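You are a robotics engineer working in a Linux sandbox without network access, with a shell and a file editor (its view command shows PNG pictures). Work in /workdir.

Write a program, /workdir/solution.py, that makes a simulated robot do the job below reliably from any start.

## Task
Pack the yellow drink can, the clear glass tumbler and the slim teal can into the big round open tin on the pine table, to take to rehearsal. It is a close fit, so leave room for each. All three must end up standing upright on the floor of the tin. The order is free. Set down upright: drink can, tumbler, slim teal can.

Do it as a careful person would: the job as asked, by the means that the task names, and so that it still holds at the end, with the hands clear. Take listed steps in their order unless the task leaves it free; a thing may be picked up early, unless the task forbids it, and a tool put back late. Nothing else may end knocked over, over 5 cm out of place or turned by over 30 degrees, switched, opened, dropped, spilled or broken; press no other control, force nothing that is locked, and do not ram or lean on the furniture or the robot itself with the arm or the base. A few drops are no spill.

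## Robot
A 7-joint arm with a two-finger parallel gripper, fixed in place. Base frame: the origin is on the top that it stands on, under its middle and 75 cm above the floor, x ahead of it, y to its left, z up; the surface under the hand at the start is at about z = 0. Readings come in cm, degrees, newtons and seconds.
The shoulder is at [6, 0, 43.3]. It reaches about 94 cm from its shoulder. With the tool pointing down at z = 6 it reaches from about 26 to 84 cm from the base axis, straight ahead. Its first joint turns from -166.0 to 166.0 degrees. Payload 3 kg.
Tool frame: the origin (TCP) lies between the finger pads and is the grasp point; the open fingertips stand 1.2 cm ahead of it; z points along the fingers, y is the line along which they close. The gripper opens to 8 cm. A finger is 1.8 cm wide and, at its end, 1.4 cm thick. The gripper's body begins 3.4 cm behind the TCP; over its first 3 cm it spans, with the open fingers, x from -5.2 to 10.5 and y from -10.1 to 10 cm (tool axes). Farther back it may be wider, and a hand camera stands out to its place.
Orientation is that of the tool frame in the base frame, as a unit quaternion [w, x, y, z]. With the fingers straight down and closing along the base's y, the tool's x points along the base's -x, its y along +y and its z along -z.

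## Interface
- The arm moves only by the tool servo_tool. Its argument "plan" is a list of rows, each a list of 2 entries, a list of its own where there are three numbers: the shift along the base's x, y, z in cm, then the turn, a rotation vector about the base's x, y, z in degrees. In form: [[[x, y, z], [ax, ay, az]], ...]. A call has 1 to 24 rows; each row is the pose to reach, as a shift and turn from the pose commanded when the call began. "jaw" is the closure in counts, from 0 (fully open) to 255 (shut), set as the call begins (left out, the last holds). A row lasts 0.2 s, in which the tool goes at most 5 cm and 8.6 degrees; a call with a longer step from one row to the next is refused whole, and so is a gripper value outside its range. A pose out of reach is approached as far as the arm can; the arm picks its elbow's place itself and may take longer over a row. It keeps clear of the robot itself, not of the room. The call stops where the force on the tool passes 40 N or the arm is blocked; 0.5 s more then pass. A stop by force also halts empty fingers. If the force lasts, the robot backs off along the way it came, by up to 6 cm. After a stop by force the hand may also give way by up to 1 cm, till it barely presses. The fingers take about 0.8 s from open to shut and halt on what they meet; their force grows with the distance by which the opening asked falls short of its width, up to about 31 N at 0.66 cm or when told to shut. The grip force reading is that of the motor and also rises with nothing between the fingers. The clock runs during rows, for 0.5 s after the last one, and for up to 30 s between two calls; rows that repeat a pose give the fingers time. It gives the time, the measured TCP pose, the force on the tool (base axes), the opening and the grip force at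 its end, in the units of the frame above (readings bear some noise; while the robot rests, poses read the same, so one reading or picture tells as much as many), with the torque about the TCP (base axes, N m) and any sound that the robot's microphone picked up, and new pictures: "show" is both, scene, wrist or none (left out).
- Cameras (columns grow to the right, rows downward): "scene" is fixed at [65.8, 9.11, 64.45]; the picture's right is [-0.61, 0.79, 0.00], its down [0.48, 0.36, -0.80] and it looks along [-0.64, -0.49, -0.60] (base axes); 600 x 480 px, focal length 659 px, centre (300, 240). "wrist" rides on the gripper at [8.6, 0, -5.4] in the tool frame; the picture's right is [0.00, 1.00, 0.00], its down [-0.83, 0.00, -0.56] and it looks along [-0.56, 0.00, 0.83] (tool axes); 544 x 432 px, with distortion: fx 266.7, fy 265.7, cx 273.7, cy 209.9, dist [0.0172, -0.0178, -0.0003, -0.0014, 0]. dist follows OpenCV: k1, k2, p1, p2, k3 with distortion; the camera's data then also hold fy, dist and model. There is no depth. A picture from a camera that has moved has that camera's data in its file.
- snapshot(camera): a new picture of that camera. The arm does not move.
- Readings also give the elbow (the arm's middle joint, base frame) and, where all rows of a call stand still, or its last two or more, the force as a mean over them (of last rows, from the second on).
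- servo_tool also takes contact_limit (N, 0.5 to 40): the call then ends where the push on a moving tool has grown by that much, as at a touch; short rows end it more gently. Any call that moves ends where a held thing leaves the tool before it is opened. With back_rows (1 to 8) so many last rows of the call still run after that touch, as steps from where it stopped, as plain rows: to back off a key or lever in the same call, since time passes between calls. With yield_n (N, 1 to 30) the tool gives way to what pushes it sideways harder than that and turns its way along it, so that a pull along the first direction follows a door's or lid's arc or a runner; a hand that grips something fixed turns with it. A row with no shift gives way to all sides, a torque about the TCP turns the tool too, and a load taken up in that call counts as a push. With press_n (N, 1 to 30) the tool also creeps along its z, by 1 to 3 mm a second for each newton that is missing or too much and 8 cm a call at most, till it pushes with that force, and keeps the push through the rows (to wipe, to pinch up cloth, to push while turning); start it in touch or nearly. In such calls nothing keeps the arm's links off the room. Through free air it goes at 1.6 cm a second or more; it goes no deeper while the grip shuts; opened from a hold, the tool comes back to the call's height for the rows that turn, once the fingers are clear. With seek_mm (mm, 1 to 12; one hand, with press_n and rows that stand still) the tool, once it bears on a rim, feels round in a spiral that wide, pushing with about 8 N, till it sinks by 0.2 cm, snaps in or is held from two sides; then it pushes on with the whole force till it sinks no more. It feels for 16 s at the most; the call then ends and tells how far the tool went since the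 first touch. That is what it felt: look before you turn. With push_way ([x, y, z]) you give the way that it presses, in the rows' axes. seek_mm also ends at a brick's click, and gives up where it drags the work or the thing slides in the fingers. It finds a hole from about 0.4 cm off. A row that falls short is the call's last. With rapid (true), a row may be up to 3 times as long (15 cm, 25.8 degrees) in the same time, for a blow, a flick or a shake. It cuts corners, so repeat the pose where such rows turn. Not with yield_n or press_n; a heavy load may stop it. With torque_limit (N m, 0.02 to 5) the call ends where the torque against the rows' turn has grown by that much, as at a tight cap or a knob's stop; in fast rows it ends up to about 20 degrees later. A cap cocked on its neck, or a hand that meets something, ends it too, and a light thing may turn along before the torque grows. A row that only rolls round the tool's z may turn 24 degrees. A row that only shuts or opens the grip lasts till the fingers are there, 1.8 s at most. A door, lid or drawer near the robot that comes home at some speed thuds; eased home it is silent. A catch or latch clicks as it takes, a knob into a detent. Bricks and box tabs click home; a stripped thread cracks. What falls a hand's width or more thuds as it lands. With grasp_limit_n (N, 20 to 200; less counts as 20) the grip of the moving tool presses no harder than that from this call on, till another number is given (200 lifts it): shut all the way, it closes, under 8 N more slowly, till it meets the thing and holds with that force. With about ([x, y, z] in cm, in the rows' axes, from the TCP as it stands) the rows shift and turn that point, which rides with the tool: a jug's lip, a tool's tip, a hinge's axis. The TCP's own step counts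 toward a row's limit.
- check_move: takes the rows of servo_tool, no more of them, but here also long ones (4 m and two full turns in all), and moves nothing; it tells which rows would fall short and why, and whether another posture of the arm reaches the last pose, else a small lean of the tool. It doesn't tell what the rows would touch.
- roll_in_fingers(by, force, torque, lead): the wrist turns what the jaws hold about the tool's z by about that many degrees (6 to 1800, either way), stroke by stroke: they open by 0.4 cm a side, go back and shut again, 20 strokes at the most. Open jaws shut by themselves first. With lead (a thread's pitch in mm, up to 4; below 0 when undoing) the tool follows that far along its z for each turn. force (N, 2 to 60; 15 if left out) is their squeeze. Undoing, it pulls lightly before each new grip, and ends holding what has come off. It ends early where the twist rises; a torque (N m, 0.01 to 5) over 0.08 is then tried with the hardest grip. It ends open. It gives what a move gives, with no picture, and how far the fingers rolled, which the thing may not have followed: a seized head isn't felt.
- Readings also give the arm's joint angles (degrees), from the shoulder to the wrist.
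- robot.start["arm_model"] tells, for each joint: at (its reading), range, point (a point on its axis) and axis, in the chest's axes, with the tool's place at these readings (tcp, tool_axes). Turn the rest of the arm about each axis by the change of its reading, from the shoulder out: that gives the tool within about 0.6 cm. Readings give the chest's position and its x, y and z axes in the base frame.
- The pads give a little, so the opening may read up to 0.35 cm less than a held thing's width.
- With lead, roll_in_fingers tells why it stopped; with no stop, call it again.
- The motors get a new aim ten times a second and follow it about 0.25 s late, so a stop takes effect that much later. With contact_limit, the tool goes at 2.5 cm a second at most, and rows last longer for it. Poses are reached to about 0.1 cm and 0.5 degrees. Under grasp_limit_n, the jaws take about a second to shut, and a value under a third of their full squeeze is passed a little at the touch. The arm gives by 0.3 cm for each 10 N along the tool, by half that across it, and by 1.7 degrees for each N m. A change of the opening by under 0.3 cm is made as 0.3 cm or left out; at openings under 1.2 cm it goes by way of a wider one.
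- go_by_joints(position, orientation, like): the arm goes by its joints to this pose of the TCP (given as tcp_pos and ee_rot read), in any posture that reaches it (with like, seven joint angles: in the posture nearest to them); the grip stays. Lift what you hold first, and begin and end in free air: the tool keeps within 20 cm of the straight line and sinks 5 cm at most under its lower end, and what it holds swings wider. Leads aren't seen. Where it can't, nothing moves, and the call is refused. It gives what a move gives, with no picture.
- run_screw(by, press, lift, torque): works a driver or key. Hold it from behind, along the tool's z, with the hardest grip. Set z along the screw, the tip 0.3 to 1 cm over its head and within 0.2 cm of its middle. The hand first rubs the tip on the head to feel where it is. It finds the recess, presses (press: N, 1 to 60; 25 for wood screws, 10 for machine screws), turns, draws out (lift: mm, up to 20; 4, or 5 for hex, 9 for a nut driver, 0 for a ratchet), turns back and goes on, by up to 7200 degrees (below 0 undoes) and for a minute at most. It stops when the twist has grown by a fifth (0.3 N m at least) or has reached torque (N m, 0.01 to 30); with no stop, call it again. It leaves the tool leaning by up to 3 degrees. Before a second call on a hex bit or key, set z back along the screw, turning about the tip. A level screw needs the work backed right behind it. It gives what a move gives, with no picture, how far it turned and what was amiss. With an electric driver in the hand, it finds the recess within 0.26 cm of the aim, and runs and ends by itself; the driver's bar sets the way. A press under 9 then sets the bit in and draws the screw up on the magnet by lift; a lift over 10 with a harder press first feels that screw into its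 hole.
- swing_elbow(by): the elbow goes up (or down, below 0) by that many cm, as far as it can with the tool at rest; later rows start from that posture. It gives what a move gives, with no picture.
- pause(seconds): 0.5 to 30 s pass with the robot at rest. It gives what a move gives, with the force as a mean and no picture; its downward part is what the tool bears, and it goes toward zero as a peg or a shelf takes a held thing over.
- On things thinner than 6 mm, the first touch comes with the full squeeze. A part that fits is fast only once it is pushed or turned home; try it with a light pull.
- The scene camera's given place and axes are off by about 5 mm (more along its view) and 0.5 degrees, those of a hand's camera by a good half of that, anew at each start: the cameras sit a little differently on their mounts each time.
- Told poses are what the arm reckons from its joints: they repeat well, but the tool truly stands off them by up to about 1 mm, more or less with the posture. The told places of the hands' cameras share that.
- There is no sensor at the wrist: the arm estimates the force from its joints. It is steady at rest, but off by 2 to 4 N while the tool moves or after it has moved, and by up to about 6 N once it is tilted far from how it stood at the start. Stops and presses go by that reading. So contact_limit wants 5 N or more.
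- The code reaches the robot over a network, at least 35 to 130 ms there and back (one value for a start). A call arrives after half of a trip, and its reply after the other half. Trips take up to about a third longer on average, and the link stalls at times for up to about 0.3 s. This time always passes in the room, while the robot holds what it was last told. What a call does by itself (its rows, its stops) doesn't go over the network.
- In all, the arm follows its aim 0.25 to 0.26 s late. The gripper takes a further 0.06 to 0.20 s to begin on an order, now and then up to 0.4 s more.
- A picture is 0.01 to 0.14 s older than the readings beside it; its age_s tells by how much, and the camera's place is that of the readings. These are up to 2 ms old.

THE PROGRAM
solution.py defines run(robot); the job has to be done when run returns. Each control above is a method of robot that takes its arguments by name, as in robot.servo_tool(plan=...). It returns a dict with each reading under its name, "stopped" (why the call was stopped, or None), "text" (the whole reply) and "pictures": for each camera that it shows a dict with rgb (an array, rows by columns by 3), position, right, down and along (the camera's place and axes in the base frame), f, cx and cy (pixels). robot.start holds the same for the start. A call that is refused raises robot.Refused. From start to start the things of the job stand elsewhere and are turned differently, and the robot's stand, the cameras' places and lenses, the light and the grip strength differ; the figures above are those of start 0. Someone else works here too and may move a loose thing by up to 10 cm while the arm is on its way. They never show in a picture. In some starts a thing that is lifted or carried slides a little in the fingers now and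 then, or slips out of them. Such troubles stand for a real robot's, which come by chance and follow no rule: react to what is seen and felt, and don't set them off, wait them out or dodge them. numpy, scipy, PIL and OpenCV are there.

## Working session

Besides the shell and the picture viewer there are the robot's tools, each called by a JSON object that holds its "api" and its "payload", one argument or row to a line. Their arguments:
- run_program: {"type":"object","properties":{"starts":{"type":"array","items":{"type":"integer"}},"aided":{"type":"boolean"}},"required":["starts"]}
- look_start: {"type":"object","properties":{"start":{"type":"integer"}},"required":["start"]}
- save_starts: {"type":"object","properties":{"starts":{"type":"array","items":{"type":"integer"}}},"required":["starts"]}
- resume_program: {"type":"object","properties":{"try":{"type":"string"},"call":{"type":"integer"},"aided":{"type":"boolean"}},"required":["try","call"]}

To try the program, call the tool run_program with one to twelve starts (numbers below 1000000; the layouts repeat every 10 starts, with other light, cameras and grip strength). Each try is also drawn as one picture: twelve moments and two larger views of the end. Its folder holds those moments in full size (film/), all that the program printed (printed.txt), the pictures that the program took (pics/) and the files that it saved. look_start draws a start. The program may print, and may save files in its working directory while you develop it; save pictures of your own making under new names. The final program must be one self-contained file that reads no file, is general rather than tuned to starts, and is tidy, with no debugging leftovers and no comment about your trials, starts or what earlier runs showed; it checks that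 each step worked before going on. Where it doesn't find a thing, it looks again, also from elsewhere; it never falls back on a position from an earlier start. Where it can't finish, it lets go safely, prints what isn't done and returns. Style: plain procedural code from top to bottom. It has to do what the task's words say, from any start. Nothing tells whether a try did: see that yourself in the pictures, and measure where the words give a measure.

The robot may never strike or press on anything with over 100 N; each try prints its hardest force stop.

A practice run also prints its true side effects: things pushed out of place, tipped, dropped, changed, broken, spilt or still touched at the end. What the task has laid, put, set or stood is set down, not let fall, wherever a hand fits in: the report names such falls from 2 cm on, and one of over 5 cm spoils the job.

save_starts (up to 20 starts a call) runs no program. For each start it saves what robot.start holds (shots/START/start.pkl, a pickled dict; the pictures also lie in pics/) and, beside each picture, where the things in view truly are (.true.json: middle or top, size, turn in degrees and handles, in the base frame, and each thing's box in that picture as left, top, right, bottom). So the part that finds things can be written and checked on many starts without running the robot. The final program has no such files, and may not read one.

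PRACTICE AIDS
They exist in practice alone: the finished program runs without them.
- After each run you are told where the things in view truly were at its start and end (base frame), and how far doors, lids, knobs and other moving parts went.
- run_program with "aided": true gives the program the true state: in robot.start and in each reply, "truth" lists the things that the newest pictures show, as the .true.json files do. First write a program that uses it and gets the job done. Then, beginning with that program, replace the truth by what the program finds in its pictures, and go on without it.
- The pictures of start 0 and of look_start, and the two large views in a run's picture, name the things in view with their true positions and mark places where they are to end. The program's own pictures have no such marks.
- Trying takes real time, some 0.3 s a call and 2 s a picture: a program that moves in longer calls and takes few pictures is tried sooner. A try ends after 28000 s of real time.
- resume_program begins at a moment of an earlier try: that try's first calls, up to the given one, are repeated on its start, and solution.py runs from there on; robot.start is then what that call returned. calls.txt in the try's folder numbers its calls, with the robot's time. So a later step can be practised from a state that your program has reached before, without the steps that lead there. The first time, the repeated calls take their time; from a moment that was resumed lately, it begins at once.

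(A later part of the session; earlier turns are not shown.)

```bash
cd /workdir/runs; cut -c1-260 035_start104/notes.txt; ls | tail -20; grep -n "" 011_start33/calls.txt | tail -5; cut -c1-200 011_start33/notes.txt | head -40
```

```text
    7 go_by_joints survey/straighten_arm 147.6 [31.93, 19.45, 34.07] [-1.1, -1.5, 2.1] 7.97   [37.6, -9.7, 1.4, 142.0, -3.4, 82.0, -4.3]
survey [] call 30 t 173.8 cpu 13.1 [29.0, 22.3, 37.0, 130.2, 36.0, 0.2] w 7.97 [42.0, -31.0, 19.0, 159.0, -28.0, 64.0, -58.0]
   places {'tin': [57.0, 30.8], 'mug': [91.5, 53.4]} [] [ 0.01  0.18  0.16 -0.07 -0.06 -0.  ] {'slim can': [47.2, 46.2, 115.5], 'drink can': [37.6, 37.7, 68.5], 'tumbler': [24.2, 31.8, 152.5]}
REFIT 0.33 [0.4 0.  1.5] [[23.0, 37.0, 4.0, 152.0, 56.0, -3.0], [21.0, 33.0, 9.0, 252.0, -30.0, -4.0]] [ 24.6  31.8 154. ]
    41 servo_tool stand_up/set_down 213.8 [20.89, 32.99, 8.17] [-0.3, 0.4, -2.5] 0.52 stopped in row 5: the force on the tool changed by as much as was asked; the commanded pos  
    42 servo_tool stand_up/set_down 214.9 [20.91, 32.96, 8.19] [0.0, 1.3, -1.7] 0.52 stopped in row 2: the force on the tool changed by as much as was asked; the commanded pos  
set_down [] call 44 t 218.1 cpu 0.0 [20.9, 32.9, 22.2, 252.3, -29.9, -3.7] w 2.42 [-6.0, 26.0, 72.0, 141.0, -32.0, 68.0, -160.0]
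stand_up ['tumbler'] call 44 t 218.1 cpu 6.7 [20.9, 32.9, 22.2, 252.3, -29.9, -3.7] w 2.42 [-6.0, 26.0, 72.0, 141.0, -32.0, 68.0, -160.0]
pick_up ['tumbler'] call 51 t 234.0 cpu 0.1 [28.1, 30.9, 6.8, 79.7, 0.1, -3.5] w 0.49 [40.0, 31.0, 6.0, 151.0, -29.0, 0.0, -5.0]
carry [] call 58 t 241.2 cpu 0.7 [59.8, 32.6, 16.2, 54.7, 0.1, -3.3] w 0.49 [13.0, 39.0, 18.0, 107.0, -14.0, 38.0, -16.0]
    62 servo_tool pack/set_down 249.9 [59.94, 32.53, 7.23] [-0.6, -0.6, -0.8] 0.49 stopped in row 12: the force on the tool changed by as much as was asked; the commanded po  
    63 servo_tool pack/set_down 251.2 [59.91, 32.55, 7.23] [-0.1, 0.4, -0.7] 0.49 stopped in row 4: the force on the tool changed by as much as was asked; the commanded pos  
set_down [] call 65 t 254.5 cpu 0.0 [59.8, 32.5, 21.2, 54.2, 0.1, -3.5] w 2.39 [12.0, 33.0, 20.0, 108.0, -11.0, 42.0, -17.0]
    check 68 would fall short: row 21, 22, 23, 24 (row 21: joint 5, 6 at its end (1 is at the shoulder); short by 0.3 cm and 7.0 degrees; another posture of the arm reaches the last pose)
    check 69 would fall short: row 22, 23, 24 (row 22: joint 5, 6 at its end (1 is at the shoulder); short by 0.8 cm and 17.0 degrees; another posture of the arm reaches the last pose)
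    check 70 would fall short: row 21, 22, 23, 24 (row 21: joint 5, 6 at its end (1 is at the shoulder); short by 0.3 cm and 7.0 degrees; another posture of the arm reaches the last pose)
    check 71 would fall short: row 22, 23, 24 (row 22: joint 5, 6 at its end (1 is at the shoulder); short by 0.5 cm and 13.0 degrees; another posture of the arm reaches the last pose)
    check 72 would fall short: row 22, 23, 24 (row 22: joint 5, 6 at its end (1 is at the shoulder); short by 0.5 cm and 13.0 degrees; another posture of the arm reaches the last pose)
    check 73 would fall short: row 22, 23, 24 (row 22: joint 5, 6 at its end (1 is at the shoulder); short by 0.4 cm and 13.0 degrees; another posture of the arm reaches the last pose)
    check 74 would fall short: row 21, 22, 23, 24 (row 21: joint 5, 6 at its end (1 is at the shoulder); short by 0.3 cm and 7.0 degrees; another posture of the arm reaches the last pose)
    check 75 would fall short: row 22, 23, 24 (row 22: joint 5, 6 at its end (1 is at the shoulder); short by 0.8 cm and 17.0 degrees; another posture of the arm reaches the last pose)
    check 76 would fall short: row 21, 22, 23, 24 (row 21: joint 5, 6 at its end (1 is at the shoulder); short by 0.3 cm and 7.0 degrees; another posture of the arm reaches the last pose)
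    check 77 would fall short: row 22, 23, 24 (row 22: joint 5, 6 at its end (1 is at the shoulder); short by 0.5 cm and 13.0 degrees; another posture of the arm reaches the last pose)
REFIT 0.27 [ 0.2 -0.1 -1.5] [[36.0, 34.0, 4.0, 69.0, -12.0, 0.0], [37.0, 14.0, 4.0, 69.0, -12.0, 0.0]] [37.9 37.5 67. ]
stand_up ['drink can'] call 84 t 277.0 cpu 6.1 [37.6, 14.1, 4.5, 68.5, -11.7, 0.1] w 6.5 [20.0, 40.0, -8.0, 156.0, -34.0, -26.0, -22.0]
Trying again: there was no room to stand the drink can up
let_go [] call 86 t 286.5 cpu 0.0 [37.7, 14.2, 21.0, 68.5, -11.7, -0.2] w 7.99 [-43.0, -12.0, 77.0, 164.0, 66.0, 21.0, -97.0]
    90 go_by_joints survey/straighten_arm 294.0 [31.98, 19.2, 33.94] [-0.9, 0.2, 2.2] 7.99   [36.3, -9.4, 2.3, 141.9, -3.4, 82.3, -5.1]
survey [] call 113 t 320.1 cpu 10.1 [29.2, 22.2, 36.9, 130.2, 36.1, -0.2] w 7.99 [41.0, -30.0, 19.0, 159.0, -27.0, 64.0, -58.0]
   places {'tin': [56.9, 30.8], 'mug': [91.4, 53.3], 'tumbler': [56.8, 34.6]} ['tumbler'] [ 0.04  0.2   0.27 -0.05 -0.12 -0.01] {'slim can': [47.2, 46.1, 115.5], 'drink can': [39.0, 18.0, 68.0]}
REFIT 0.27 [ 0.  -0.4 -2.5] [[41.0, 22.0, 4.0, 239.0, -23.0, -22.0], [39.0, 18.0, 11.0, 178.0, 65.0, -0.0]] [39.  17.6 65.5]
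    125 servo_tool stand_up/set_down 360.4 [39.01, 17.78, 9.89] [3.8, 2.8, -0.5] 6.52 stopped in row 6: the force on the tool changed by as much as was asked; the commanded pos  
    126 servo_tool stand_up/set_down 361.6 [38.98, 17.73, 9.86] [5.3, 3.0, -0.1] 6.52 stopped in row 3: the force on the tool changed by as much as was asked; the commanded pos  
set_down [] call 128 t 365.1 cpu 0.0 [42.5, 19.7, 23.9, 177.8, 64.8, 0.0] w 7.99 [12.0, 1.0, 28.0, 162.0, -130.0, 54.0, -14.0]
stand_up ['drink can'] call 128 t 365.1 cpu 6.3 [42.5, 19.7, 23.9, 177.8, 64.8, 0.0] w 7.99 [12.0, 1.0, 28.0, 162.0, -130.0, 54.0, -14.0]
pick_up ['drink can'] call 135 t 378.9 cpu 0.1 [39.2, 17.8, 9.1, 48.6, 0.0, -0.3] w 6.57 [18.0, 26.0, 2.0, 153.0, -36.0, 1.0, 7.0]
carry [] call 141 t 384.6 cpu 1.7 [54.9, 26.8, 20.5, 63.3, -0.1, -0.1] w 6.57 [-2.0, 26.0, 29.0, 125.0, -22.0, 34.0, -20.0]
    145 servo_tool pack/set_down 393.9 [54.85, 26.72, 9.53] [0.0, 0.9, -1.2] 6.57 stopped in row 11: the force on the tool changed by as much as was asked; the commanded po  
    146 servo_tool pack/set_down 395.2 [54.86, 26.71, 9.53] [0.2, 0.5, -0.8] 6.57 stopped in row 3: the force on the tool changed by as much as was asked; the commanded pos  
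set_down [] call 148 t 398.4 cpu 0.0 [54.8, 26.6, 23.5, 63.9, -0.0, -0.3] w 7.97 [-3.0, 22.0, 31.0, 125.0, -18.0, 37.0, -23.0]
REFIT 0.1 [0.  0.3 0. ] [[45.0, 51.0, 3.0, 115.0, -0.0, -0.0], [34.0, 43.0, 3.0, 115.0, -0.0, 0.0]] [ 47.2  46.4 115.5]
stand_up ['slim can'] call 154 t 415.0 cpu 10.2 [45.1, 50.5, 7.9, 114.9, 0.2, 0.1] w 7.97 [25.0, 54.0, 28.0, 100.0, -41.0, 36.0, -38.0]
Trying again: the slim can no longer lies where it did
let_go [] call 156 t 421.8 cpu 0.0 [45.1, 50.5, 21.0, 114.9, 0.1, 0.1] w 7.97 [18.0, 40.0, 38.0, 106.0, -34.0, 46.0, -42.0]
    160 go_by_joints survey/straighten_arm 428.3 [32.0, 19.35, 33.97] [-0.3, -0.5, 2.1] 7.97   [36.5, -9.4, 2.3, 141.8, -3.4, 82.2, -5.2]
survey [] call 183 t 454.3 cpu 7.0 [29.2, 22.1, 37.0, 130.6, 36.2, -0.3] w 7.97 [41.0, -31.0, 20.0, 159.0, -27.0, 64.0, -58.0]
   places {'tin': [57.0, 30.9], 'drink can': [54.8, 26.6], 'mug': [91.5, 53.3], 'tumbler': [56.9, 34.6]} ['tumbler', 'drink can'] [ 0.03  0.19  0.27 -0.08 -0.16  0.04] {'slim can': [47.2, 46.1, 115.5]}
REFIT 0.26 [ 0.2 -0.1  0. ] [[45.0, 50.0, 3.0, 115.0, 45.0, -0.0], [47.0, 46.0, 12.0, 16.0, -45.0, -0.0]] [ 47.4  46.  115.5]
    194 servo_tool stand_up/set_down 490.2 [47.38, 46.03, 11.6] [1.4, 2.3, 0.1] 5.24 stopped in row 6: the force on the tool changed by as much as was asked; the commanded pos  
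    195 servo_tool stand_up/set_down 491.5 [47.39, 46.03, 11.61] [2.7, 2.9, -0.4] 5.24 stopped in row 3: the force on the tool changed by as much as was asked; the commanded pos  
set_down [] call 197 t 494.8 cpu 0.0 [47.3, 46.0, 25.5, 15.3, -45.1, -0.2] w 7.03 [109.0, 42.0, -54.0, 133.0, 19.0, -10.0, 37.0]
stand_up ['slim can'] call 197 t 494.8 cpu 8.1 [47.3, 46.0, 25.5, 15.3, -45.1, -0.2] w 7.03 [109.0, 42.0, -54.0, 133.0, 19.0, -10.0, 37.0]
pick_up ['slim can'] call 203 t 505.6 cpu 0.1 [47.5, 46.3, 11.0, 67.7, 0.2, 0.0] w 5.25 [44.0, 42.0, 4.0, 108.0, -6.0, 30.0, -16.0]
carry [] call 209 t 512.5 cpu 0.6 [61.6, 28.6, 24.6, -13.1, 0.2, 0.3] w 5.25 [39.0, 27.0, -12.0, 110.0, 8.0, 44.0, 35.0]
    213 servo_tool pack/set_down 522.8 [61.67, 28.62, 11.39] [-0.8, 0.8, -0.3] 5.25 stopped in row 12: the force on the tool changed by as much as was asked; the commanded po  
    214 servo_tool pack/set_down 524.1 [61.7, 28.63, 11.38] [-0.5, 0.9, 0.0] 5.25 stopped in row 4: the force on the tool changed by as much as was asked; the commanded pos  
set_down [] call 216 t 527.4 cpu 0.0 [61.7, 28.6, 25.4, -12.6, 0.4, -0.3] w 6.94 [39.0, 27.0, -12.0, 110.0, 8.0, 44.0, 34.0]
survey [] call 243 t 559.1 cpu 3.5 [29.2, 22.1, 37.0, 129.9, 36.2, 0.1] w 7.95 [47.0, -30.0, 14.0, 159.0, -30.0, 66.0, -56.0]
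   places {'tin': [56.9, 30.9], 'drink can': [54.8, 26.7], 'slim can': [61.5, 28.7], 'mug': [91.5, 53.3], 'tumbler': [56.9, 34.7]} ['tumbler', 'drink can', 'slim can'] [ 0.18  0.22  0.31 -0.03 -0.33 -0.02] {}
029_start103
030_start100
030_start101
030_start102
030_start103
031_start104
031_start105
031_start106
031_start107
031_start108
031_start109
031_start110
031_start112
031_start114
031_start116
032_start104
033_start105
034_start108
035_start104
036_start33
202:202 308.4 s servo_tool
203:203 309.1 s servo_tool
204:204 309.2 s check_move
205:205 311.8 s servo_tool
206:206 312.6 s servo_tool
survey [] call 13 t 18.0 cpu 1.7 [47.9, 25.7, 34.0, -36.2, 29.8, 0.1] w 8.0 [24.0, 6.0, -1.0, 125.0, 28.0, 68.0, 44.0]
   places {'tin': [56.0, 11.0], 'drink can': [21.9, 8.1], 'slim can': [39.5, 27.5], 'tumbler': [31.2, 20.3], 'mug': [86.0, 35.5]} [] [ 0.18 -0.18 -0.01  0.07 -0.05  0.23] {}
pick_up ['tumbler'] call 19 t 30.7 cpu 0.1 [34.4, 18.4, 7.6, 58.9, 0.1, -3.6] w 0.48 [25.0, 27.0, 10.0, 159.0, 16.0, -4.0, -42.0]
carry [] call 22 t 37.9 cpu 0.0 [56.6, 8.5, 17.7, -58.9, 0.4, -3.7] w 0.48 [22.0, 21.0, -11.0, 136.0, 16.0, 21.0, 56.0]
    26 servo_tool pack/set_down 46.5 [56.58, 8.59, 8.03] [-0.1, 0.2, 1.0] 0.48 stopped in row 12: the force on the tool changed by as much as was asked; the commanded po  
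    27 servo_tool pack/set_down 47.8 [56.6, 8.59, 8.03] [-0.3, 0.0, -0.2] 0.48 stopped in row 3: the force on the tool changed by as much as was asked; the commanded pos  
set_down [] call 29 t 51.0 cpu 0.0 [56.6, 8.5, 22.0, -59.2, -0.2, -3.6] w 2.37 [26.0, 15.0, -16.0, 137.0, 11.0, 26.0, 60.0]
pick_up ['drink can'] call 37 t 64.7 cpu 0.1 [22.1, 8.1, 10.2, 27.4, 46.0, -0.6] w 6.53 [24.0, 22.0, 2.0, 159.0, -2.0, 45.0, 1.0]
    40 servo_tool pack/carry 70.8 [44.03, 9.07, 20.37] [-0.2, 0.7, 0.1] 2.56 stopped in row 9: the held thing left the tool; the commanded pose is now the measured one  
carry [] call 40 t 70.8 cpu 0.5 [44.0, 9.1, 20.4, 130.6, 46.0, -0.8] w 2.56 [24.0, 6.0, 1.0, 155.0, -85.0, 45.0, -28.0]
Trying again: stopped in row 9: the held thing left the tool; the commanded pose is now the measured one
free_hand [] call 42 t 74.0 cpu 0.0 [44.0, 9.0, 26.0, 130.9, 46.0, -1.0] w 8.0 [24.0, -5.0, 2.0, 158.0, -76.0, 46.0, -40.0]
survey [] call 70 t 114.5 cpu 4.7 [44.8, 23.3, 44.0, 44.8, 25.1, 0.2] w 8.0 [26.0, -1.0, 7.0, 116.0, -5.0, 90.0, -10.0]
   places {'tin': [55.9, 11.0], 'drink can': [39.4, 27.7], 'mug': [85.9, 35.3], 'tumbler': [59.8, 10.5]} ['tumbler'] [ 0.26 -0.3   0.16 -0.13 -0.17  0.08] {}
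pick_up ['drink can'] call 74 t 121.8 cpu 0.1 [39.4, 27.6, 15.2, 59.5, -0.1, -0.4] w 8.0 [34.0, 17.0, 5.0, 149.0, -5.0, 14.0, -17.0]
Trying again: the drink can is no longer where it was
free_hand [] call 76 t 124.7 cpu 0.0 [39.3, 27.7, 26.0, 59.5, -0.1, -0.4] w 8.0 [31.0, -2.0, 8.0, 150.0, 1.0, 32.0, -21.0]
survey [] call 104 t 163.9 cpu 4.8 [44.8, 23.4, 44.0, 45.3, 25.1, -0.1] w 8.0 [27.0, -1.0, 6.0, 116.0, -5.0, 90.0, -11.0]
   places {'tin': [55.9, 11.0], 'drink can': [39.4, 27.6], 'mug': [86.1, 35.2], 'tumbler': [59.8, 10.5]} ['tumbler'] [ 0.2  -0.26  0.13 -0.08 -0.05  0.11] {}
pick_up ['drink can'] call 108 t 171.4 cpu 0.1 [39.4, 27.6, 15.1, 59.5, 0.3, -0.0] w 8.0 [34.0, 17.0, 5.0, 149.0, -6.0, 14.0, -16.0]
Trying again: the drink can is no longer where it was
free_hand [] call 110 t 174.4 cpu 0.0 [39.4, 27.6, 26.0, 59.5, 0.1, -0.1] w 8.0 [31.0, -2.0, 8.0, 150.0, 0.0, 32.0, -20.0]
survey [] call 138 t 213.6 cpu 4.8 [44.9, 23.4, 44.0, 45.0, 25.2, 0.3] w 8.0 [25.0, -1.0, 8.0, 116.0, -5.0, 90.0, -11.0]
   places {'tin': [55.9, 11.0], 'drink can': [39.3, 27.7], 'mug': [86.0, 35.2], 'tumbler': [59.7, 10.5]} ['tumbler'] [ 0.3  -0.3   0.1  -0.13 -0.16  0.14] {}
pick_up ['drink can'] call 142 t 221.0 cpu 0.1 [39.3, 27.7, 15.0, 59.6, -0.0, -0.0] w 8.0 [33.0, 17.0, 6.0, 149.0, -7.0, 14.0, -15.0]
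Trying again: the drink can is no longer where it was
free_hand [] call 144 t 224.0 cpu 0.0 [39.3, 27.8, 26.0, 59.5, 0.0, -0.0] w 8.0 [30.0, -2.0, 10.0, 150.0, 0.0, 32.0, -20.0]
survey [] call 172 t 263.2 cpu 5.0 [44.8, 23.3, 44.0, 44.6, 25.0, 0.1] w 8.0 [25.0, -1.0, 8.0, 116.0, -5.0, 90.0, -11.0]
   places {'tin': [55.9, 11.0], 'drink can': [39.4, 27.7], 'mug': [85.9, 35.4], 'tumbler': [59.7, 10.5]} ['tumbler'] [ 0.23 -0.26  0.15 -0.08 -0.12  0.16] {}
pick_up ['drink can'] call 176 t 270.6 cpu 0.1 [39.4, 27.7, 15.1, 59.5, -0.3, 0.0] w 8.0 [32.0, 17.0, 6.0, 149.0, -7.0, 14.0, -14.0]
Trying again: the drink can is no longer where it was
free_hand [] call 178 t 273.6 cpu 0.0 [39.4, 27.7, 26.0, 59.5, -0.3, 0.0] w 8.0 [29.0, -2.0, 11.0, 150.0, 1.0, 31.0, -20.0]
survey [] call 206 t 312.6 cpu 4.9 [44.8, 23.4, 44.0, 45.2, 24.8, 0.1] w 8.0 [24.0, -2.0, 9.0, 116.0, -5.0, 89.0, -11.0]
   places {'tin': [55.9, 11.0], 'slim can': [39.4, 27.6], 'mug': [86.1, 35.3], 'tumbler': [59.8, 10.5]} ['tumbler'] [ 0.08 -0.11  0.01  0.05  0.17  0.22] {}
Not found: drink can
```

View /workdir/runs/035_start104/film.png

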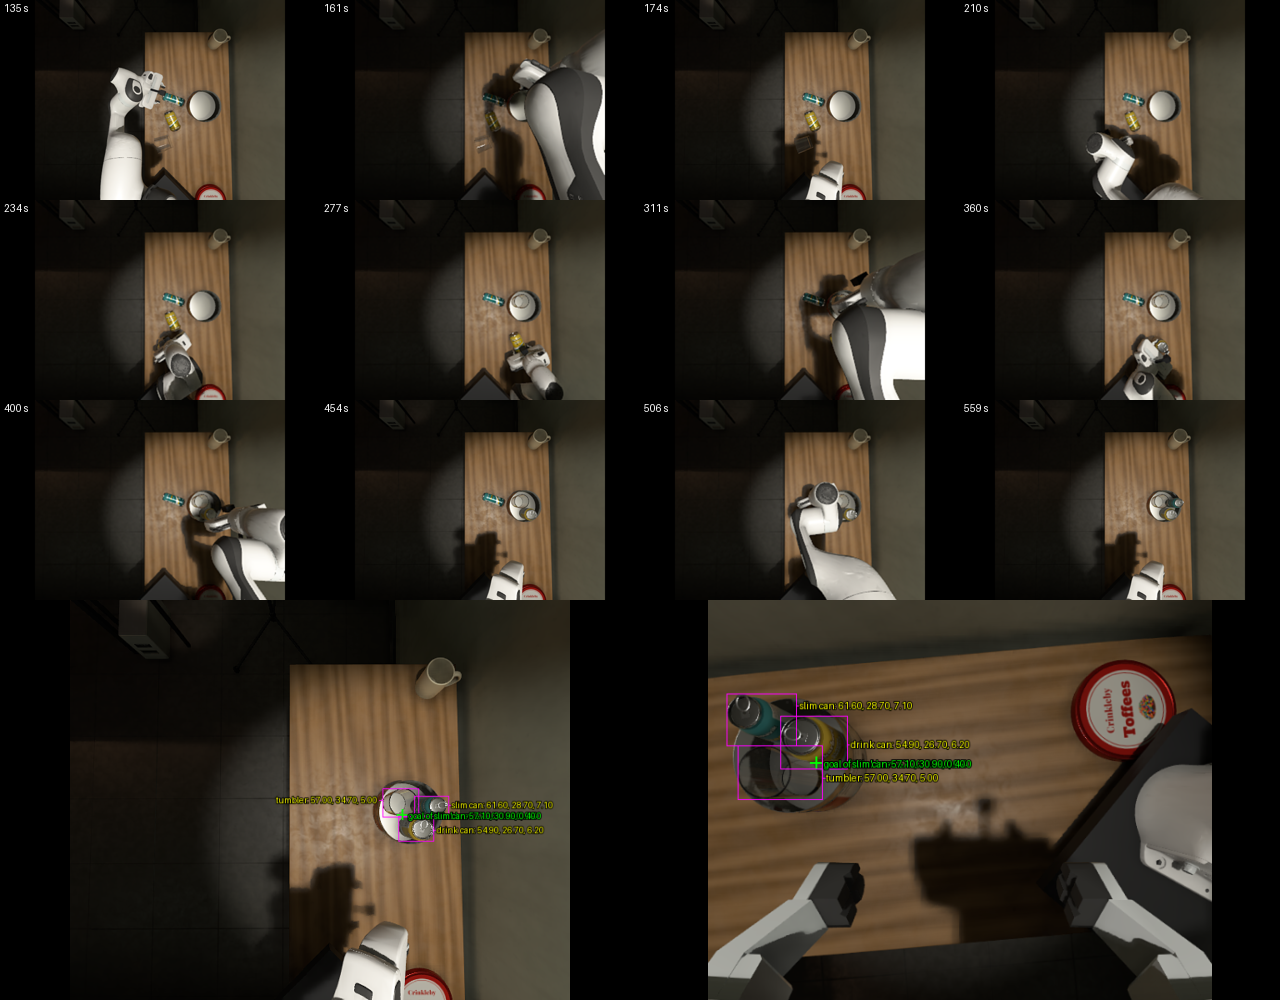

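{"api": "resume_program", "payload": {
  "try": "011_start33",
  "call": 42
}}

```text
start 33: the program ran to its end; ended at 403 s after 245 calls; force stops 0; side effects: soda can tipped; soda can was dropped, not set down; drink can was let fall 12 cm into its place; picture: runs/037_start33/film.png
truly, at the start (base frame, cm): drink can middle [22.1, 8.1, 5.8], turned 31.0 degrees; cookie tin top [56.1, 11.0, 0.4], turned 25.0 degrees; tumbler middle [31.2, 20.4, 4.6], turned 45.0 degrees; slim can middle [39.4, 27.6, 6.7], turned 47.0 degrees; tin of toffees middle [56.1, 11.0, 3.8], turned 25.0 degrees; mug middle [86.5, 33.8, 4.8], turned -45.0 degrees
truly, at the end (base frame, cm): drink can middle [47.4, 1.3, 3.3], turned -145.0 degrees; cookie tin top [56.1, 11.0, 0.4], turned 25.0 degrees; tumbler middle [58.4, 13.8, 5.0], turned -57.0 degrees; slim can middle [51.0, 12.1, 7.1], turned 7.0 degrees; tin of toffees middle [56.1, 11.0, 3.8], turned 25.0 degrees
Trying again: there was no room to stand the drink can up
Trying again: there was no room to stand the drink can up
Trying again: there was no room to stand the drink can up
Trying again: there was no room to stand the drink can up
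Trying again: there was no room to stand the drink can up
Trying again: there was no room to stand the drink can up
Not done: the drink can does not stand in the tin.
```

{"api": "resume_program", "payload": {
  "try": "027_start86",
  "call": 72
}}

```text
start 86: the program ran to its end; ended at 420 s after 208 calls; force stops 0; side effects: none; picture: runs/038_start86/film.png
truly, at the start (base frame, cm): drink can middle [32.9, 29.6, 5.8], turned -45.0 degrees; cookie tin top [48.9, 20.2, 0.4], turned -133.0 degrees; tumbler middle [45.0, 49.3, 4.6], turned -45.0 degrees; slim can middle [80.2, 43.4, 6.7], turned 59.0 degrees; tin of toffees middle [48.9, 20.2, 3.8], turned -133.0 degrees
truly, at the end (base frame, cm): drink can middle [45.2, 23.1, 6.2], turned -153.0 degrees; tumbler middle [50.4, 16.7, 5.0], turned -54.0 degrees; slim can middle [52.2, 24.1, 7.1], turned -105.0 degrees; tin of toffees middle [48.9, 20.2, 3.8], turned -133.0 degrees
Trying again: there was no room to stand the tumbler up
Trying again: the slim can slipped out
```

{"api": "resume_program", "payload": {
  "try": "028_start1007",
  "call": 150
}}

```text
start 1007: the program ran to its end; ended at 665 s after 335 calls; force stops 0; side effects: soda can tipped; soda can was dropped, not set down; picture: runs/039_start1007/film.png
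truly, at the start (base frame, cm): drink can middle [21.3, 32.5, 5.8], turned -140.0 degrees; cookie tin top [45.9, 27.9, 0.4], turned 113.0 degrees; tumbler middle [40.4, 50.1, 4.6], turned 126.0 degrees; slim can middle [64.2, 43.0, 6.7], turned -45.0 degrees; tin of toffees middle [45.9, 27.9, 3.8], turned 113.0 degrees
truly, at the end (base frame, cm): drink can middle [51.6, 25.3, 3.7], turned -34.0 degrees; cookie tin top [48.5, 27.5, 0.4], turned 109.0 degrees; tumbler middle [44.5, 27.3, 5.0], turned 142.0 degrees; slim can middle [49.6, 32.6, 7.1], turned -42.0 degrees; tin of toffees middle [48.5, 27.5, 3.8], turned 109.0 degrees
Trying again: the drink can slipped out
Trying again: the tumbler does not come to stand
Trying again: there was no room to stand the drink can up
Trying again: there was no room to stand the drink can up
Trying again: there was no room to stand the drink can up
Trying again: there was no room to stand the drink can up
Trying again: there was no room to stand the drink can up
Not done: the drink can does not stand in the tin.
```

```bash
cd /workdir/runs; grep -v "^    " 037_start33/notes.txt | cut -c1-220; echo ------; grep -v "  check" 039_start1007/notes.txt | cut -c1-230; echo -----;  grep -v "^    " 038_start86/notes.txt | cut -c1-220; cat 028_start1007/printed.txt; grep -n "" 028_start1007/calls.txt | sed -n '135,170p'
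```

```text
survey [] call 29 t 107.7 cpu 6.8 [32.6, 18.6, 37.0, 130.1, 36.2, 0.4] w 8.0 [34.0, -33.0, 18.0, 162.0, -30.0, 59.0, -64.0]
   places {'tin': [55.9, 10.9], 'slim can': [39.3, 27.7], 'mug': [85.4, 35.2], 'tumbler': [59.7, 10.5]} [] [ 0.11 -0.08 -0.02  0.07  0.12  0.3 ] {'drink can': [47.4, 1.2, 304.0]}
pick_up ['tumbler'] call 36 t 132.3 cpu 0.1 [56.7, 8.4, 7.2, -59.1, 0.1, -3.1] w 0.48 [14.0, 38.0, -3.0, 130.0, 17.0, 9.0, 55.0]
carry [] call 42 t 135.3 cpu 0.6 [56.0, 11.1, 16.1, -40.3, 0.1, -3.4] w 0.48 [16.0, 23.0, -3.0, 136.0, 10.0, 19.0, 44.0]
set_down [] call 49 t 148.2 cpu 0.0 [56.0, 11.0, 21.2, -40.4, 0.2, -3.0] w 2.46 [18.0, 16.0, -5.0, 137.0, 8.0, 26.0, 46.0]
stand_up ['drink can'] call 52 t 151.8 cpu 0.5 [56.1, 11.0, 21.1, -40.4, 0.2, -3.0] w 8.0 [18.0, 16.0, -5.0, 136.0, 8.0, 26.0, 46.0]
Trying again: there was no room to stand the drink can up
let_go [] call 53 t 152.6 cpu 0.0 [56.1, 11.0, 21.1, -40.4, 0.2, -3.0] w 8.0 [18.0, 16.0, -5.0, 136.0, 8.0, 26.0, 46.0]
survey [] call 79 t 183.0 cpu 5.5 [32.7, 18.6, 37.0, 130.1, 35.7, -0.1] w 8.0 [30.0, -34.0, 22.0, 162.0, -28.0, 58.0, -66.0]
   places {'tin': [55.9, 10.9], 'slim can': [39.3, 27.6], 'mug': [85.3, 35.2], 'tumbler': [58.3, 13.7]} ['tumbler'] [ 0.04 -0.1   0.01  0.09  0.2   0.25] {'drink can': [47.4, 1.1, 304.0]}
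stand_up ['drink can'] call 81 t 190.3 cpu 0.4 [32.8, 18.6, 37.0, 130.1, 35.7, -0.1] w 8.0 [30.0, -34.0, 22.0, 162.0, -28.0, 58.0, -66.0]
Trying again: there was no room to stand the drink can up
let_go [] call 82 t 191.1 cpu 0.0 [32.7, 18.6, 37.0, 130.1, 35.7, -0.1] w 8.0 [30.0, -34.0, 22.0, 162.0, -28.0, 58.0, -66.0]
survey [] call 109 t 221.9 cpu 5.7 [32.8, 18.6, 36.9, 130.2, 35.9, -0.1] w 8.0 [36.0, -32.0, 15.0, 162.0, -32.0, 60.0, -63.0]
   places {'tin': [55.9, 10.9], 'slim can': [39.3, 27.7], 'mug': [85.3, 35.2], 'tumbler': [58.3, 13.8]} ['tumbler'] [ 0.05 -0.11  0.03  0.06  0.19  0.27] {'drink can': [47.4, 1.2, 304.0]}
stand_up ['drink can'] call 111 t 229.3 cpu 0.4 [32.8, 18.6, 36.9, 130.2, 35.9, -0.1] w 8.0 [36.0, -32.0, 15.0, 162.0, -32.0, 60.0, -63.0]
Trying again: there was no room to stand the drink can up
let_go [] call 112 t 230.1 cpu 0.0 [32.8, 18.6, 36.9, 130.2, 35.9, -0.1] w 8.0 [36.0, -32.0, 15.0, 162.0, -32.0, 60.0, -63.0]
survey [] call 138 t 259.6 cpu 5.4 [32.7, 18.5, 37.0, 130.2, 35.9, -0.2] w 8.0 [28.0, -34.0, 24.0, 162.0, -27.0, 58.0, -67.0]
   places {'tin': [55.9, 10.9], 'slim can': [39.3, 27.6], 'mug': [85.3, 35.2], 'tumbler': [58.3, 13.8]} ['tumbler'] [ 0.05 -0.07  0.04  0.1   0.19  0.25] {'drink can': [47.4, 1.1, 304.0]}
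pick_up ['slim can'] call 144 t 275.4 cpu 0.1 [39.5, 27.8, 11.0, 59.7, -0.1, 0.1] w 5.25 [27.0, 26.0, 8.0, 146.0, -22.0, 10.0, -4.0]
carry [] call 149 t 279.2 cpu 0.4 [51.0, 12.1, 22.2, 20.0, 0.1, -0.0] w 5.25 [7.0, 9.0, 8.0, 144.0, -3.0, 27.0, -3.0]
set_down [] call 156 t 292.9 cpu 0.0 [51.0, 12.1, 25.4, 20.0, -0.5, -0.0] w 6.94 [6.0, 4.0, 9.0, 144.0, -1.0, 32.0, -4.0]
stand_up ['drink can'] call 159 t 296.1 cpu 0.4 [51.0, 12.1, 25.4, 20.0, -0.5, -0.0] w 7.94 [6.0, 4.0, 9.0, 144.0, -1.0, 32.0, -4.0]
Trying again: there was no room to stand the drink can up
let_go [] call 160 t 296.9 cpu 0.0 [51.0, 12.1, 25.4, 20.0, -0.5, -0.0] w 7.94 [6.0, 4.0, 9.0, 144.0, -1.0, 32.0, -4.0]
survey [] call 186 t 325.7 cpu 5.8 [32.8, 18.6, 37.0, 130.6, 36.1, -0.1] w 7.94 [24.0, -36.0, 28.0, 162.0, -24.0, 57.0, -69.0]
   places {'tin': [56.0, 11.0], 'slim can': [50.8, 12.2], 'mug': [85.3, 35.2], 'tumbler': [58.3, 13.8]} ['tumbler', 'slim can'] [ 0.04 -0.18  0.04 -0.01  0.22  0.2 ] {'drink can': [47.5, 1.1, 304.0]}
stand_up ['drink can'] call 188 t 333.2 cpu 0.4 [32.8, 18.6, 37.0, 130.6, 36.1, -0.1] w 7.94 [24.0, -36.0, 28.0, 162.0, -24.0, 57.0, -69.0]
Trying again: there was no room to stand the drink can up
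let_go [] call 189 t 334.0 cpu 0.0 [32.8, 18.6, 37.0, 130.6, 36.1, -0.1] w 7.94 [24.0, -36.0, 28.0, 162.0, -24.0, 57.0, -69.0]
survey [] call 216 t 365.1 cpu 5.8 [32.8, 18.5, 36.9, 130.2, 36.1, -0.1] w 7.94 [36.0, -33.0, 15.0, 162.0, -32.0, 60.0, -63.0]
   places {'tin': [56.0, 10.9], 'slim can': [50.8, 12.2], 'mug': [85.3, 35.1], 'tumbler': [58.3, 13.8]} ['tumbler', 'slim can'] [-0.01 -0.18  0.03  0.    0.27  0.25] {'drink can': [47.4, 1.1, 304.0]}
stand_up ['drink can'] call 218 t 372.6 cpu 0.4 [32.8, 18.5, 36.9, 130.2, 36.1, -0.1] w 7.94 [36.0, -33.0, 15.0, 162.0, -32.0, 60.0, -63.0]
Trying again: there was no room to stand the drink can up
let_go [] call 219 t 373.4 cpu 0.0 [32.8, 18.5, 36.9, 130.2, 36.1, -0.1] w 7.94 [36.0, -33.0, 15.0, 162.0, -32.0, 60.0, -63.0]
survey [] call 245 t 403.0 cpu 5.5 [32.7, 18.6, 37.0, 130.4, 36.2, -0.1] w 7.94 [28.0, -34.0, 24.0, 162.0, -27.0, 58.0, -67.0]
   places {'tin': [56.0, 10.9], 'slim can': [50.8, 12.2], 'mug': [85.3, 35.2], 'tumbler': [58.3, 13.8]} ['tumbler', 'slim can'] [ 0.12 -0.21  0.04 -0.04  0.1   0.2 ] {'drink can': [47.4, 1.1, 303.5]}
Not done: the drink can does not stand in the tin.
------
survey [] call 29 t 243.9 cpu 3.5 [28.6, 22.7, 37.0, 127.9, 35.7, -0.1] w 8.01 [37.0, -31.0, 25.0, 158.0, -23.0, 65.0, -58.0]
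   places {'tin': [45.8, 27.8], 'drink can': [42.1, 24.8], 'slim can': [64.1, 43.3], 'mug': [86.3, 48.1], 'tumbler': [49.5, 28.6]} [] [-0.27  0.29  0.17 -0.09 -0.23  0.11] {}
pick_up ['drink can'] call 35 t 258.3 cpu 0.1 [42.2, 24.9, 9.8, 34.4, 20.3, -0.0] w 6.54 [21.0, 31.0, 12.0, 131.0, -11.0, 39.0, 8.0]
    41 servo_tool make_way/park/carry 261.4 [37.58, 27.09, 18.73] [0.3, 1.1, -0.9] 0.56 stopped in row 7: the held thing left the tool; the commanded pose is now the measured one  
carry [] call 41 t 261.4 cpu 0.6 [37.6, 27.1, 18.7, 46.8, 20.1, 0.1] w 0.56 [22.0, 15.0, 18.0, 139.0, -10.0, 47.0, 2.0]
Trying again: the drink can slipped out
let_go [] call 43 t 264.3 cpu 0.0 [37.6, 27.1, 21.0, 46.7, 20.2, 0.1] w 2.42 [22.0, 12.0, 19.0, 139.0, -8.0, 50.0, 0.0]
survey [] call 69 t 294.1 cpu 6.4 [29.6, 21.8, 37.0, 130.3, 36.1, 0.0] w 7.98 [28.0, -34.0, 32.0, 160.0, -20.0, 61.0, -65.0]
   places {'tin': [45.8, 27.8], 'slim can': [64.2, 43.3], 'mug': [86.4, 48.1], 'tumbler': [50.7, 28.1]} [] [-0.22  0.29  0.12 -0.14 -0.26  0.15] {'drink can': [43.6, 29.9, 68.5]}
pick_up ['tumbler'] call 75 t 318.1 cpu 0.1 [54.5, 28.3, 7.2, 92.0, 0.0, -3.2] w 0.88 [12.0, 44.0, 16.0, 117.0, -22.0, 25.0, -47.0]
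carry [] call 81 t 321.8 cpu 0.5 [49.4, 25.3, 16.1, 110.9, 0.0, -3.5] w 0.49 [2.0, 26.0, 25.0, 133.0, -22.0, 29.0, -66.0]
carry [] call 88 t 325.1 cpu 0.5 [50.5, 25.4, 16.1, 110.9, -0.0, -3.6] w 0.49 [2.0, 27.0, 25.0, 131.0, -22.0, 30.0, -66.0]
    91 servo_tool pack/set_down 329.2 [50.51, 25.44, 13.78] [-1.0, -0.2, -0.4] 0.49 stopped in row 3: the force on the tool changed by as much as was asked; the commanded pos  
    92 servo_tool pack/set_down 330.6 [50.59, 25.44, 13.75] [-1.3, 0.2, -0.6] 0.49 stopped in row 4: the force on the tool changed by as much as was asked; the commanded pos  
set_down [] call 92 t 330.6 cpu 0.0 [50.6, 25.4, 13.8, 110.4, 0.0, -3.1] w 0.49 [4.0, 30.0, 22.0, 130.0, -24.0, 27.0, -64.0]
Trying again: the tumbler does not come to stand
carry [] call 98 t 335.8 cpu 0.5 [36.6, 41.2, 10.8, 77.5, 0.1, -3.2] w 0.49 [32.0, 34.0, 17.0, 130.0, -20.0, 20.0, -11.0]
    101 servo_tool park/set_down 341.4 [36.65, 41.19, 6.85] [-0.6, -0.4, -1.4] 0.49 stopped in row 11: the force on the tool changed by as much as was asked; the commanded po  
    102 servo_tool park/set_down 342.7 [36.66, 41.2, 6.85] [-0.5, -0.3, -3.1] 0.49 stopped in row 3: the force on the tool changed by as much as was asked; the commanded pos  
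set_down [] call 104 t 345.9 cpu 0.0 [36.6, 41.1, 20.8, 77.0, 0.2, -2.9] w 2.38 [25.0, 19.0, 26.0, 134.0, -11.0, 31.0, -17.0]
    108 go_by_joints survey/straighten_arm 351.9 [32.41, 18.93, 34.04] [-1.5, -0.2, -0.9] 7.98   [32.7, -9.3, 5.3, 141.6, -3.5, 82.3, -6.0]
survey [] call 131 t 377.9 cpu 5.6 [29.6, 21.6, 36.9, 130.2, 35.9, -0.1] w 7.98 [41.0, -31.0, 18.0, 160.0, -28.0, 64.0, -58.0]
   places {'tin': [48.0, 27.8], 'slim can': [64.1, 43.3], 'mug': [86.4, 48.1], 'tumbler': [33.0, 41.9]} [] [-0.12  0.21  0.21 -0.23 -0.48  0.1 ] {'drink can': [51.1, 26.2, 63.5]}
pick_up ['tumbler'] call 137 t 396.5 cpu 0.1 [36.7, 41.8, 6.8, 87.2, 0.1, -3.2] w 0.32 [40.0, 40.0, 11.0, 126.0, -15.0, 17.0, -24.0]
carry [] call 143 t 401.4 cpu 0.5 [46.2, 30.2, 16.1, 145.3, 0.0, -3.5] w 0.32 [13.0, 25.0, 22.0, 133.0, -22.0, 29.0, -92.0]
    147 servo_tool pack/set_down 409.6 [46.4, 30.34, 7.53] [-1.7, -0.5, -0.4] 0.32 stopped in row 10: the force on the tool changed by as much as was asked; the commanded po  
    148 servo_tool pack/set_down 410.9 [46.29, 30.36, 7.51] [-1.9, 0.3, -0.6] 0.32 stopped in row 3: the force on the tool changed by as much as was asked; the commanded pos  
set_down [] call 150 t 414.3 cpu 0.0 [46.3, 30.2, 21.5, 145.2, -0.1, -3.2] w 2.42 [8.0, 17.0, 28.0, 134.0, -16.0, 34.0, -97.0]
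stand_up ['drink can'] call 153 t 418.0 cpu 0.4 [46.3, 30.2, 21.5, 145.2, -0.1, -3.2] w 8.01 [8.0, 17.0, 28.0, 134.0, -16.0, 34.0, -97.0]
Trying again: there was no room to stand the drink can up
let_go [] call 154 t 418.8 cpu 0.0 [46.3, 30.2, 21.5, 145.2, -0.1, -3.2] w 8.01 [8.0, 17.0, 28.0, 134.0, -16.0, 34.0, -97.0]
    158 go_by_joints survey/straighten_arm 426.1 [32.39, 18.89, 34.01] [-1.2, 0.3, 0.6] 8.01   [31.7, -9.2, 6.2, 141.6, -3.2, 82.5, -6.3]
survey [] call 181 t 452.4 cpu 5.7 [29.5, 21.7, 37.0, 129.9, 36.0, 0.2] w 8.01 [41.0, -31.0, 19.0, 160.0, -28.0, 64.0, -58.0]
   places {'tin': [48.0, 27.8], 'slim can': [64.1, 43.3], 'mug': [86.3, 48.1], 'tumbler': [44.1, 27.4]} ['tumbler'] [-0.16  0.32  0.17 -0.05 -0.35  0.13] {'drink can': [51.3, 26.1, 61.5]}
stand_up ['drink can'] call 183 t 459.9 cpu 0.4 [29.5, 21.7, 37.0, 129.9, 36.0, 0.2] w 8.01 [41.0, -31.0, 19.0, 160.0, -28.0, 64.0, -58.0]
Trying again: there was no room to stand the drink can up
let_go [] call 184 t 460.7 cpu 0.0 [29.5, 21.7, 37.0, 129.9, 36.0, 0.2] w 8.01 [41.0, -31.0, 19.0, 160.0, -28.0, 64.0, -58.0]
survey [] call 210 t 491.4 cpu 5.7 [29.6, 21.7, 37.0, 130.2, 35.8, -0.0] w 8.01 [32.0, -33.0, 28.0, 160.0, -22.0, 62.0, -63.0]
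   places {'tin': [48.0, 27.8], 'slim can': [64.1, 43.3], 'mug': [86.3, 48.1], 'tumbler': [44.1, 27.4]} ['tumbler'] [-0.21  0.32  0.18 -0.07 -0.28  0.11] {'drink can': [51.3, 26.1, 61.5]}
stand_up ['drink can'] call 212 t 499.0 cpu 0.4 [29.6, 21.7, 37.0, 130.2, 35.8, -0.0] w 8.01 [32.0, -33.0, 28.0, 160.0, -22.0, 62.0, -63.0]
Trying again: there was no room to stand the drink can up
let_go [] call 213 t 499.8 cpu 0.0 [29.6, 21.7, 37.0, 130.2, 35.8, -0.0] w 8.01 [32.0, -33.0, 28.0, 160.0, -22.0, 62.0, -63.0]
    217 go_by_joints survey/straighten_arm 505.7 [32.4, 18.83, 34.02] [-0.4, 0.9, -0.8] 8.01   [34.4, -9.4, 3.7, 141.7, -3.9, 82.3, -5.5]
survey [] call 240 t 532.0 cpu 6.3 [29.6, 21.7, 37.0, 130.0, 36.0, 0.1] w 8.01 [41.0, -31.0, 18.0, 159.0, -28.0, 64.0, -58.0]
   places {'tin': [48.0, 27.8], 'slim can': [64.1, 43.3], 'mug': [86.3, 48.1], 'tumbler': [44.1, 27.4]} ['tumbler'] [-0.21  0.28  0.19 -0.14 -0.29  0.1 ] {'drink can': [51.3, 26.1, 62.5]}
pick_up ['slim can'] call 246 t 549.0 cpu 0.1 [64.2, 43.4, 11.0, 56.6, -0.1, -0.5] w 5.21 [30.0, 58.0, 8.0, 78.0, -9.0, 45.0, -15.0]
carry [] call 252 t 553.1 cpu 0.5 [49.7, 32.5, 22.3, 56.6, 0.1, -0.2] w 5.21 [25.0, 19.0, 12.0, 128.0, -6.0, 34.0, -15.0]
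    256 servo_tool pack/set_down 562.4 [49.7, 32.66, 11.34] [-2.7, 0.7, -2.1] 5.21 stopped in row 11: the force on the tool changed by as much as was asked; the commanded po  
    257 servo_tool pack/set_down 563.7 [49.7, 32.66, 11.35] [-0.9, 0.4, -2.8] 5.21 stopped in row 3: the force on the tool changed by as much as was asked; the commanded pos  
set_down [] call 259 t 566.9 cpu 0.0 [49.7, 32.6, 25.4, 56.6, -0.1, -0.1] w 7.03 [24.0, 15.0, 13.0, 128.0, -5.0, 37.0, -16.0]
stand_up ['drink can'] call 262 t 570.1 cpu 0.4 [49.7, 32.6, 25.3, 57.1, -0.1, -0.1] w 8.01 [24.0, 15.0, 13.0, 128.0, -5.0, 37.0, -17.0]
Trying again: there was no room to stand the drink can up
let_go [] call 263 t 570.9 cpu 0.0 [49.7, 32.6, 25.3, 57.1, -0.1, -0.1] w 8.01 [24.0, 15.0, 13.0, 128.0, -5.0, 37.0, -17.0]
survey [] call 289 t 600.6 cpu 6.1 [29.6, 21.7, 37.0, 130.3, 35.9, -0.1] w 8.01 [32.0, -33.0, 27.0, 160.0, -23.0, 62.0, -63.0]
   places {'tin': [48.4, 27.4], 'slim can': [49.7, 32.6], 'mug': [86.4, 48.1], 'tumbler': [44.4, 27.3]} ['tumbler', 'slim can'] [-0.24  0.25  0.19 -0.18 -0.28  0.13] {'drink can': [51.7, 25.3, 54.0]}
stand_up ['drink can'] call 291 t 608.5 cpu 0.4 [29.6, 21.7, 37.0, 130.3, 35.9, -0.1] w 8.01 [32.0, -33.0, 27.0, 160.0, -23.0, 62.0, -63.0]
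Trying again: there was no room to stand the drink can up
let_go [] call 292 t 609.3 cpu 0.0 [29.6, 21.7, 37.0, 130.3, 35.9, -0.1] w 8.01 [32.0, -33.0, 27.0, 160.0, -23.0, 62.0, -63.0]
    296 go_by_joints survey/straighten_arm 615.2 [32.41, 18.84, 34.02] [-0.4, 0.1, -0.9] 8.01   [35.1, -9.3, 2.9, 141.7, -3.9, 82.3, -5.6]
survey [] call 335 t 665.0 cpu 14.8 [28.1, 26.0, 34.1, -14.7, 15.1, -0.1] w 8.01 [29.0, -25.0, 15.0, 157.0, 23.0, 58.0, 43.0]
   places {'tin': [48.4, 27.5], 'slim can': [49.6, 32.7], 'mug': [86.3, 48.1], 'tumbler': [44.4, 27.2]} ['tumbler', 'slim can'] [-0.2   0.22  0.18 -0.19 -0.34  0.12] {}
Not done: the drink can does not stand in the tin.
-----
survey [] call 29 t 139.2 cpu 4.9 [28.7, 22.5, 36.9, 129.6, 36.5, 0.2] w 8.01 [41.0, -30.0, 21.0, 159.0, -27.0, 65.0, -57.0]
   places {'tin': [48.9, 20.3], 'drink can': [32.9, 29.6], 'slim can': [80.0, 43.4], 'mug': [89.0, 51.0]} [] [-0.02 -0.13 -0.03 -0.04  0.11 -0.22] {'tumbler': [56.9, 38.8, 332.5]}
REFIT 0.3 [-0.1  0.1 -1. ] [[57.0, 39.0, 4.0, 152.0, 0.0, -20.0], [45.0, 42.0, 5.0, 152.0, 0.0, -20.0]] [ 56.8  38.9 331.5]
stand_up ['tumbler'] call 37 t 159.5 cpu 0.6 [45.1, 42.3, 4.6, 152.4, -0.3, -20.2] w 7.3 [33.0, 54.0, 16.0, 97.0, -24.0, 53.0, -89.0]
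Trying again: there was no room to stand the tumbler up
let_go [] call 39 t 167.7 cpu 0.0 [45.1, 42.3, 21.0, 152.6, -0.3, -20.2] w 8.01 [30.0, 34.0, 21.0, 104.0, -17.0, 65.0, -93.0]
survey [] call 66 t 200.8 cpu 5.0 [29.7, 21.6, 36.9, 130.0, 36.1, 0.0] w 8.01 [32.0, -33.0, 27.0, 160.0, -23.0, 62.0, -62.0]
   places {'tin': [48.9, 20.3], 'drink can': [32.9, 29.6], 'slim can': [80.0, 43.4], 'mug': [89.1, 51.0]} [] [ 0.01 -0.12 -0.04 -0.07  0.08 -0.23] {'tumbler': [45.3, 40.7, 331.5]}
REFIT 0.29 [-0.1 -0.1 -1.5] [[50.0, 42.0, 4.0, -29.0, 45.0, 3.0], [47.0, 44.0, 9.0, -29.0, -41.0, 3.0]] [ 45.2  40.6 330. ]
set_down [] call 80 t 231.5 cpu 0.0 [46.9, 43.8, 22.7, -28.9, -40.9, 3.1] w 2.42 [107.0, 45.0, -55.0, 118.0, -9.0, 37.0, 98.0]
stand_up ['tumbler'] call 80 t 231.5 cpu 0.8 [46.9, 43.8, 22.7, -28.9, -40.9, 3.1] w 2.42 [107.0, 45.0, -55.0, 118.0, -9.0, 37.0, 98.0]
pick_up ['tumbler'] call 86 t 246.4 cpu 0.1 [42.6, 42.7, 6.8, 56.1, -0.1, 3.4] w 0.46 [49.0, 42.0, -0.0, 119.0, -10.0, 18.0, 3.0]
carry [] call 92 t 251.1 cpu 0.5 [48.0, 19.4, 16.0, 40.4, -0.1, 3.7] w 0.46 [30.0, 18.0, -5.0, 144.0, -7.0, 17.0, -8.0]
set_down [] call 99 t 264.1 cpu 0.0 [47.9, 19.4, 21.2, 40.9, -0.4, 3.5] w 2.46 [30.0, 10.0, -5.0, 146.0, -6.0, 24.0, -10.0]
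pick_up ['drink can'] call 106 t 274.7 cpu 0.1 [33.0, 29.7, 9.1, 67.8, -0.2, -0.0] w 6.56 [44.0, 27.0, 1.0, 151.0, -12.0, 2.0, -11.0]
carry [] call 113 t 282.1 cpu 0.5 [45.2, 23.1, 20.4, -39.6, -0.2, 0.2] w 6.56 [61.0, 12.0, -29.0, 146.0, 13.0, 24.0, 61.0]
set_down [] call 120 t 295.8 cpu 0.0 [45.3, 23.0, 23.5, -39.5, -0.4, -0.0] w 7.96 [64.0, 6.0, -33.0, 146.0, 7.0, 28.0, 65.0]
pick_up ['slim can'] call 128 t 312.4 cpu 0.1 [80.1, 43.4, 11.4, 200.5, 35.0, 0.0] w 5.26 [25.0, 78.0, 8.0, 52.0, -35.0, 18.0, -146.0]
carry [] call 133 t 316.0 cpu 0.6 [74.5, 40.5, 15.3, 151.8, 35.3, 0.4] w 0.13 [46.0, 63.0, -17.0, 70.0, -29.0, 38.0, -90.0]
Trying again: the slim can slipped out
let_go [] call 135 t 320.2 cpu 0.0 [74.5, 40.5, 21.0, 151.9, 35.3, 0.4] w 2.4 [46.0, 56.0, -16.0, 74.0, -29.0, 40.0, -93.0]
survey [] call 162 t 353.7 cpu 2.8 [29.6, 21.6, 37.0, 130.1, 36.1, 0.1] w 7.94 [41.0, -31.0, 19.0, 160.0, -28.0, 64.0, -58.0]
   places {'tin': [48.9, 20.2], 'drink can': [45.1, 23.2], 'slim can': [76.9, 41.8], 'mug': [89.1, 51.0], 'tumbler': [50.4, 16.7]} ['tumbler', 'drink can'] [ 0.05 -0.09 -0.08  0.02  0.01 -0.2 ] {}
pick_up ['slim can'] call 168 t 367.0 cpu 0.1 [76.9, 41.9, 11.4, 170.7, 35.2, 0.1] w 5.24 [26.0, 70.0, 11.0, 61.0, -62.0, 34.0, -96.0]
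carry [] call 174 t 374.6 cpu 0.6 [52.2, 24.2, 25.0, 32.5, 35.4, 0.1] w 5.24 [19.0, 30.0, 11.0, 102.0, -7.0, 84.0, 0.0]
set_down [] call 181 t 389.3 cpu 0.0 [52.1, 24.1, 25.8, 32.7, 35.2, 0.1] w 7.04 [19.0, 29.0, 11.0, 102.0, -7.0, 84.0, 0.0]
survey [] call 208 t 419.8 cpu 2.9 [29.7, 21.5, 37.0, 129.4, 35.7, 0.4] w 8.01 [31.0, -34.0, 29.0, 160.0, -22.0, 61.0, -63.0]
   places {'tin': [48.9, 20.2], 'drink can': [45.1, 23.2], 'slim can': [52.3, 24.3], 'mug': [89.1, 51.0], 'tumbler': [50.4, 16.7]} ['tumbler', 'drink can', 'slim can'] [ 0.02 -0.13 -0.12 -0.06  0.03 -0.21] {}
Trying again: the slim can slipped out
Trying again: the slim can slipped out
Trying again: the slim can slipped out
Not done: the slim can does not stand in the tin.
135:135 185.3 s servo_tool
136:136 185.6 s check_move
137:137 188.6 s servo_tool
138:138 189.4 s servo_tool
139:139 189.6 s check_move
140:140 193.4 s servo_tool
141:141 194.2 s servo_tool
142:142 194.4 s check_move
143:143 196.8 s servo_tool
144:144 197.6 s servo_tool
145:145 197.7 s snapshot
146:146 202.6 s servo_tool
147:147 202.7 s check_move
148:148 206.7 s servo_tool
149:149 207.5 s servo_tool
150:150 210.7 s servo_tool
151:151 212.4 s servo_tool
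152:152 212.6 s check_move
153:153 212.9 s check_move
154:154 213.2 s check_move
155:155 213.4 s check_move
156:156 215.3 s servo_tool
157:157 216.5 s servo_tool
158:158 219.5 s servo_tool
159:159 220.9 s servo_tool
160:160 221.1 s check_move
161:161 224.2 s servo_tool
162:162 225.0 s servo_tool
163:163 225.2 s check_move
164:164 227.4 s servo_tool
165:165 228.2 s servo_tool
166:166 228.4 s check_move
167:167 231.0 s servo_tool
168:168 231.8 s servo_tool
169:169 232.0 s check_move
170:170 234.0 s servo_tool
```

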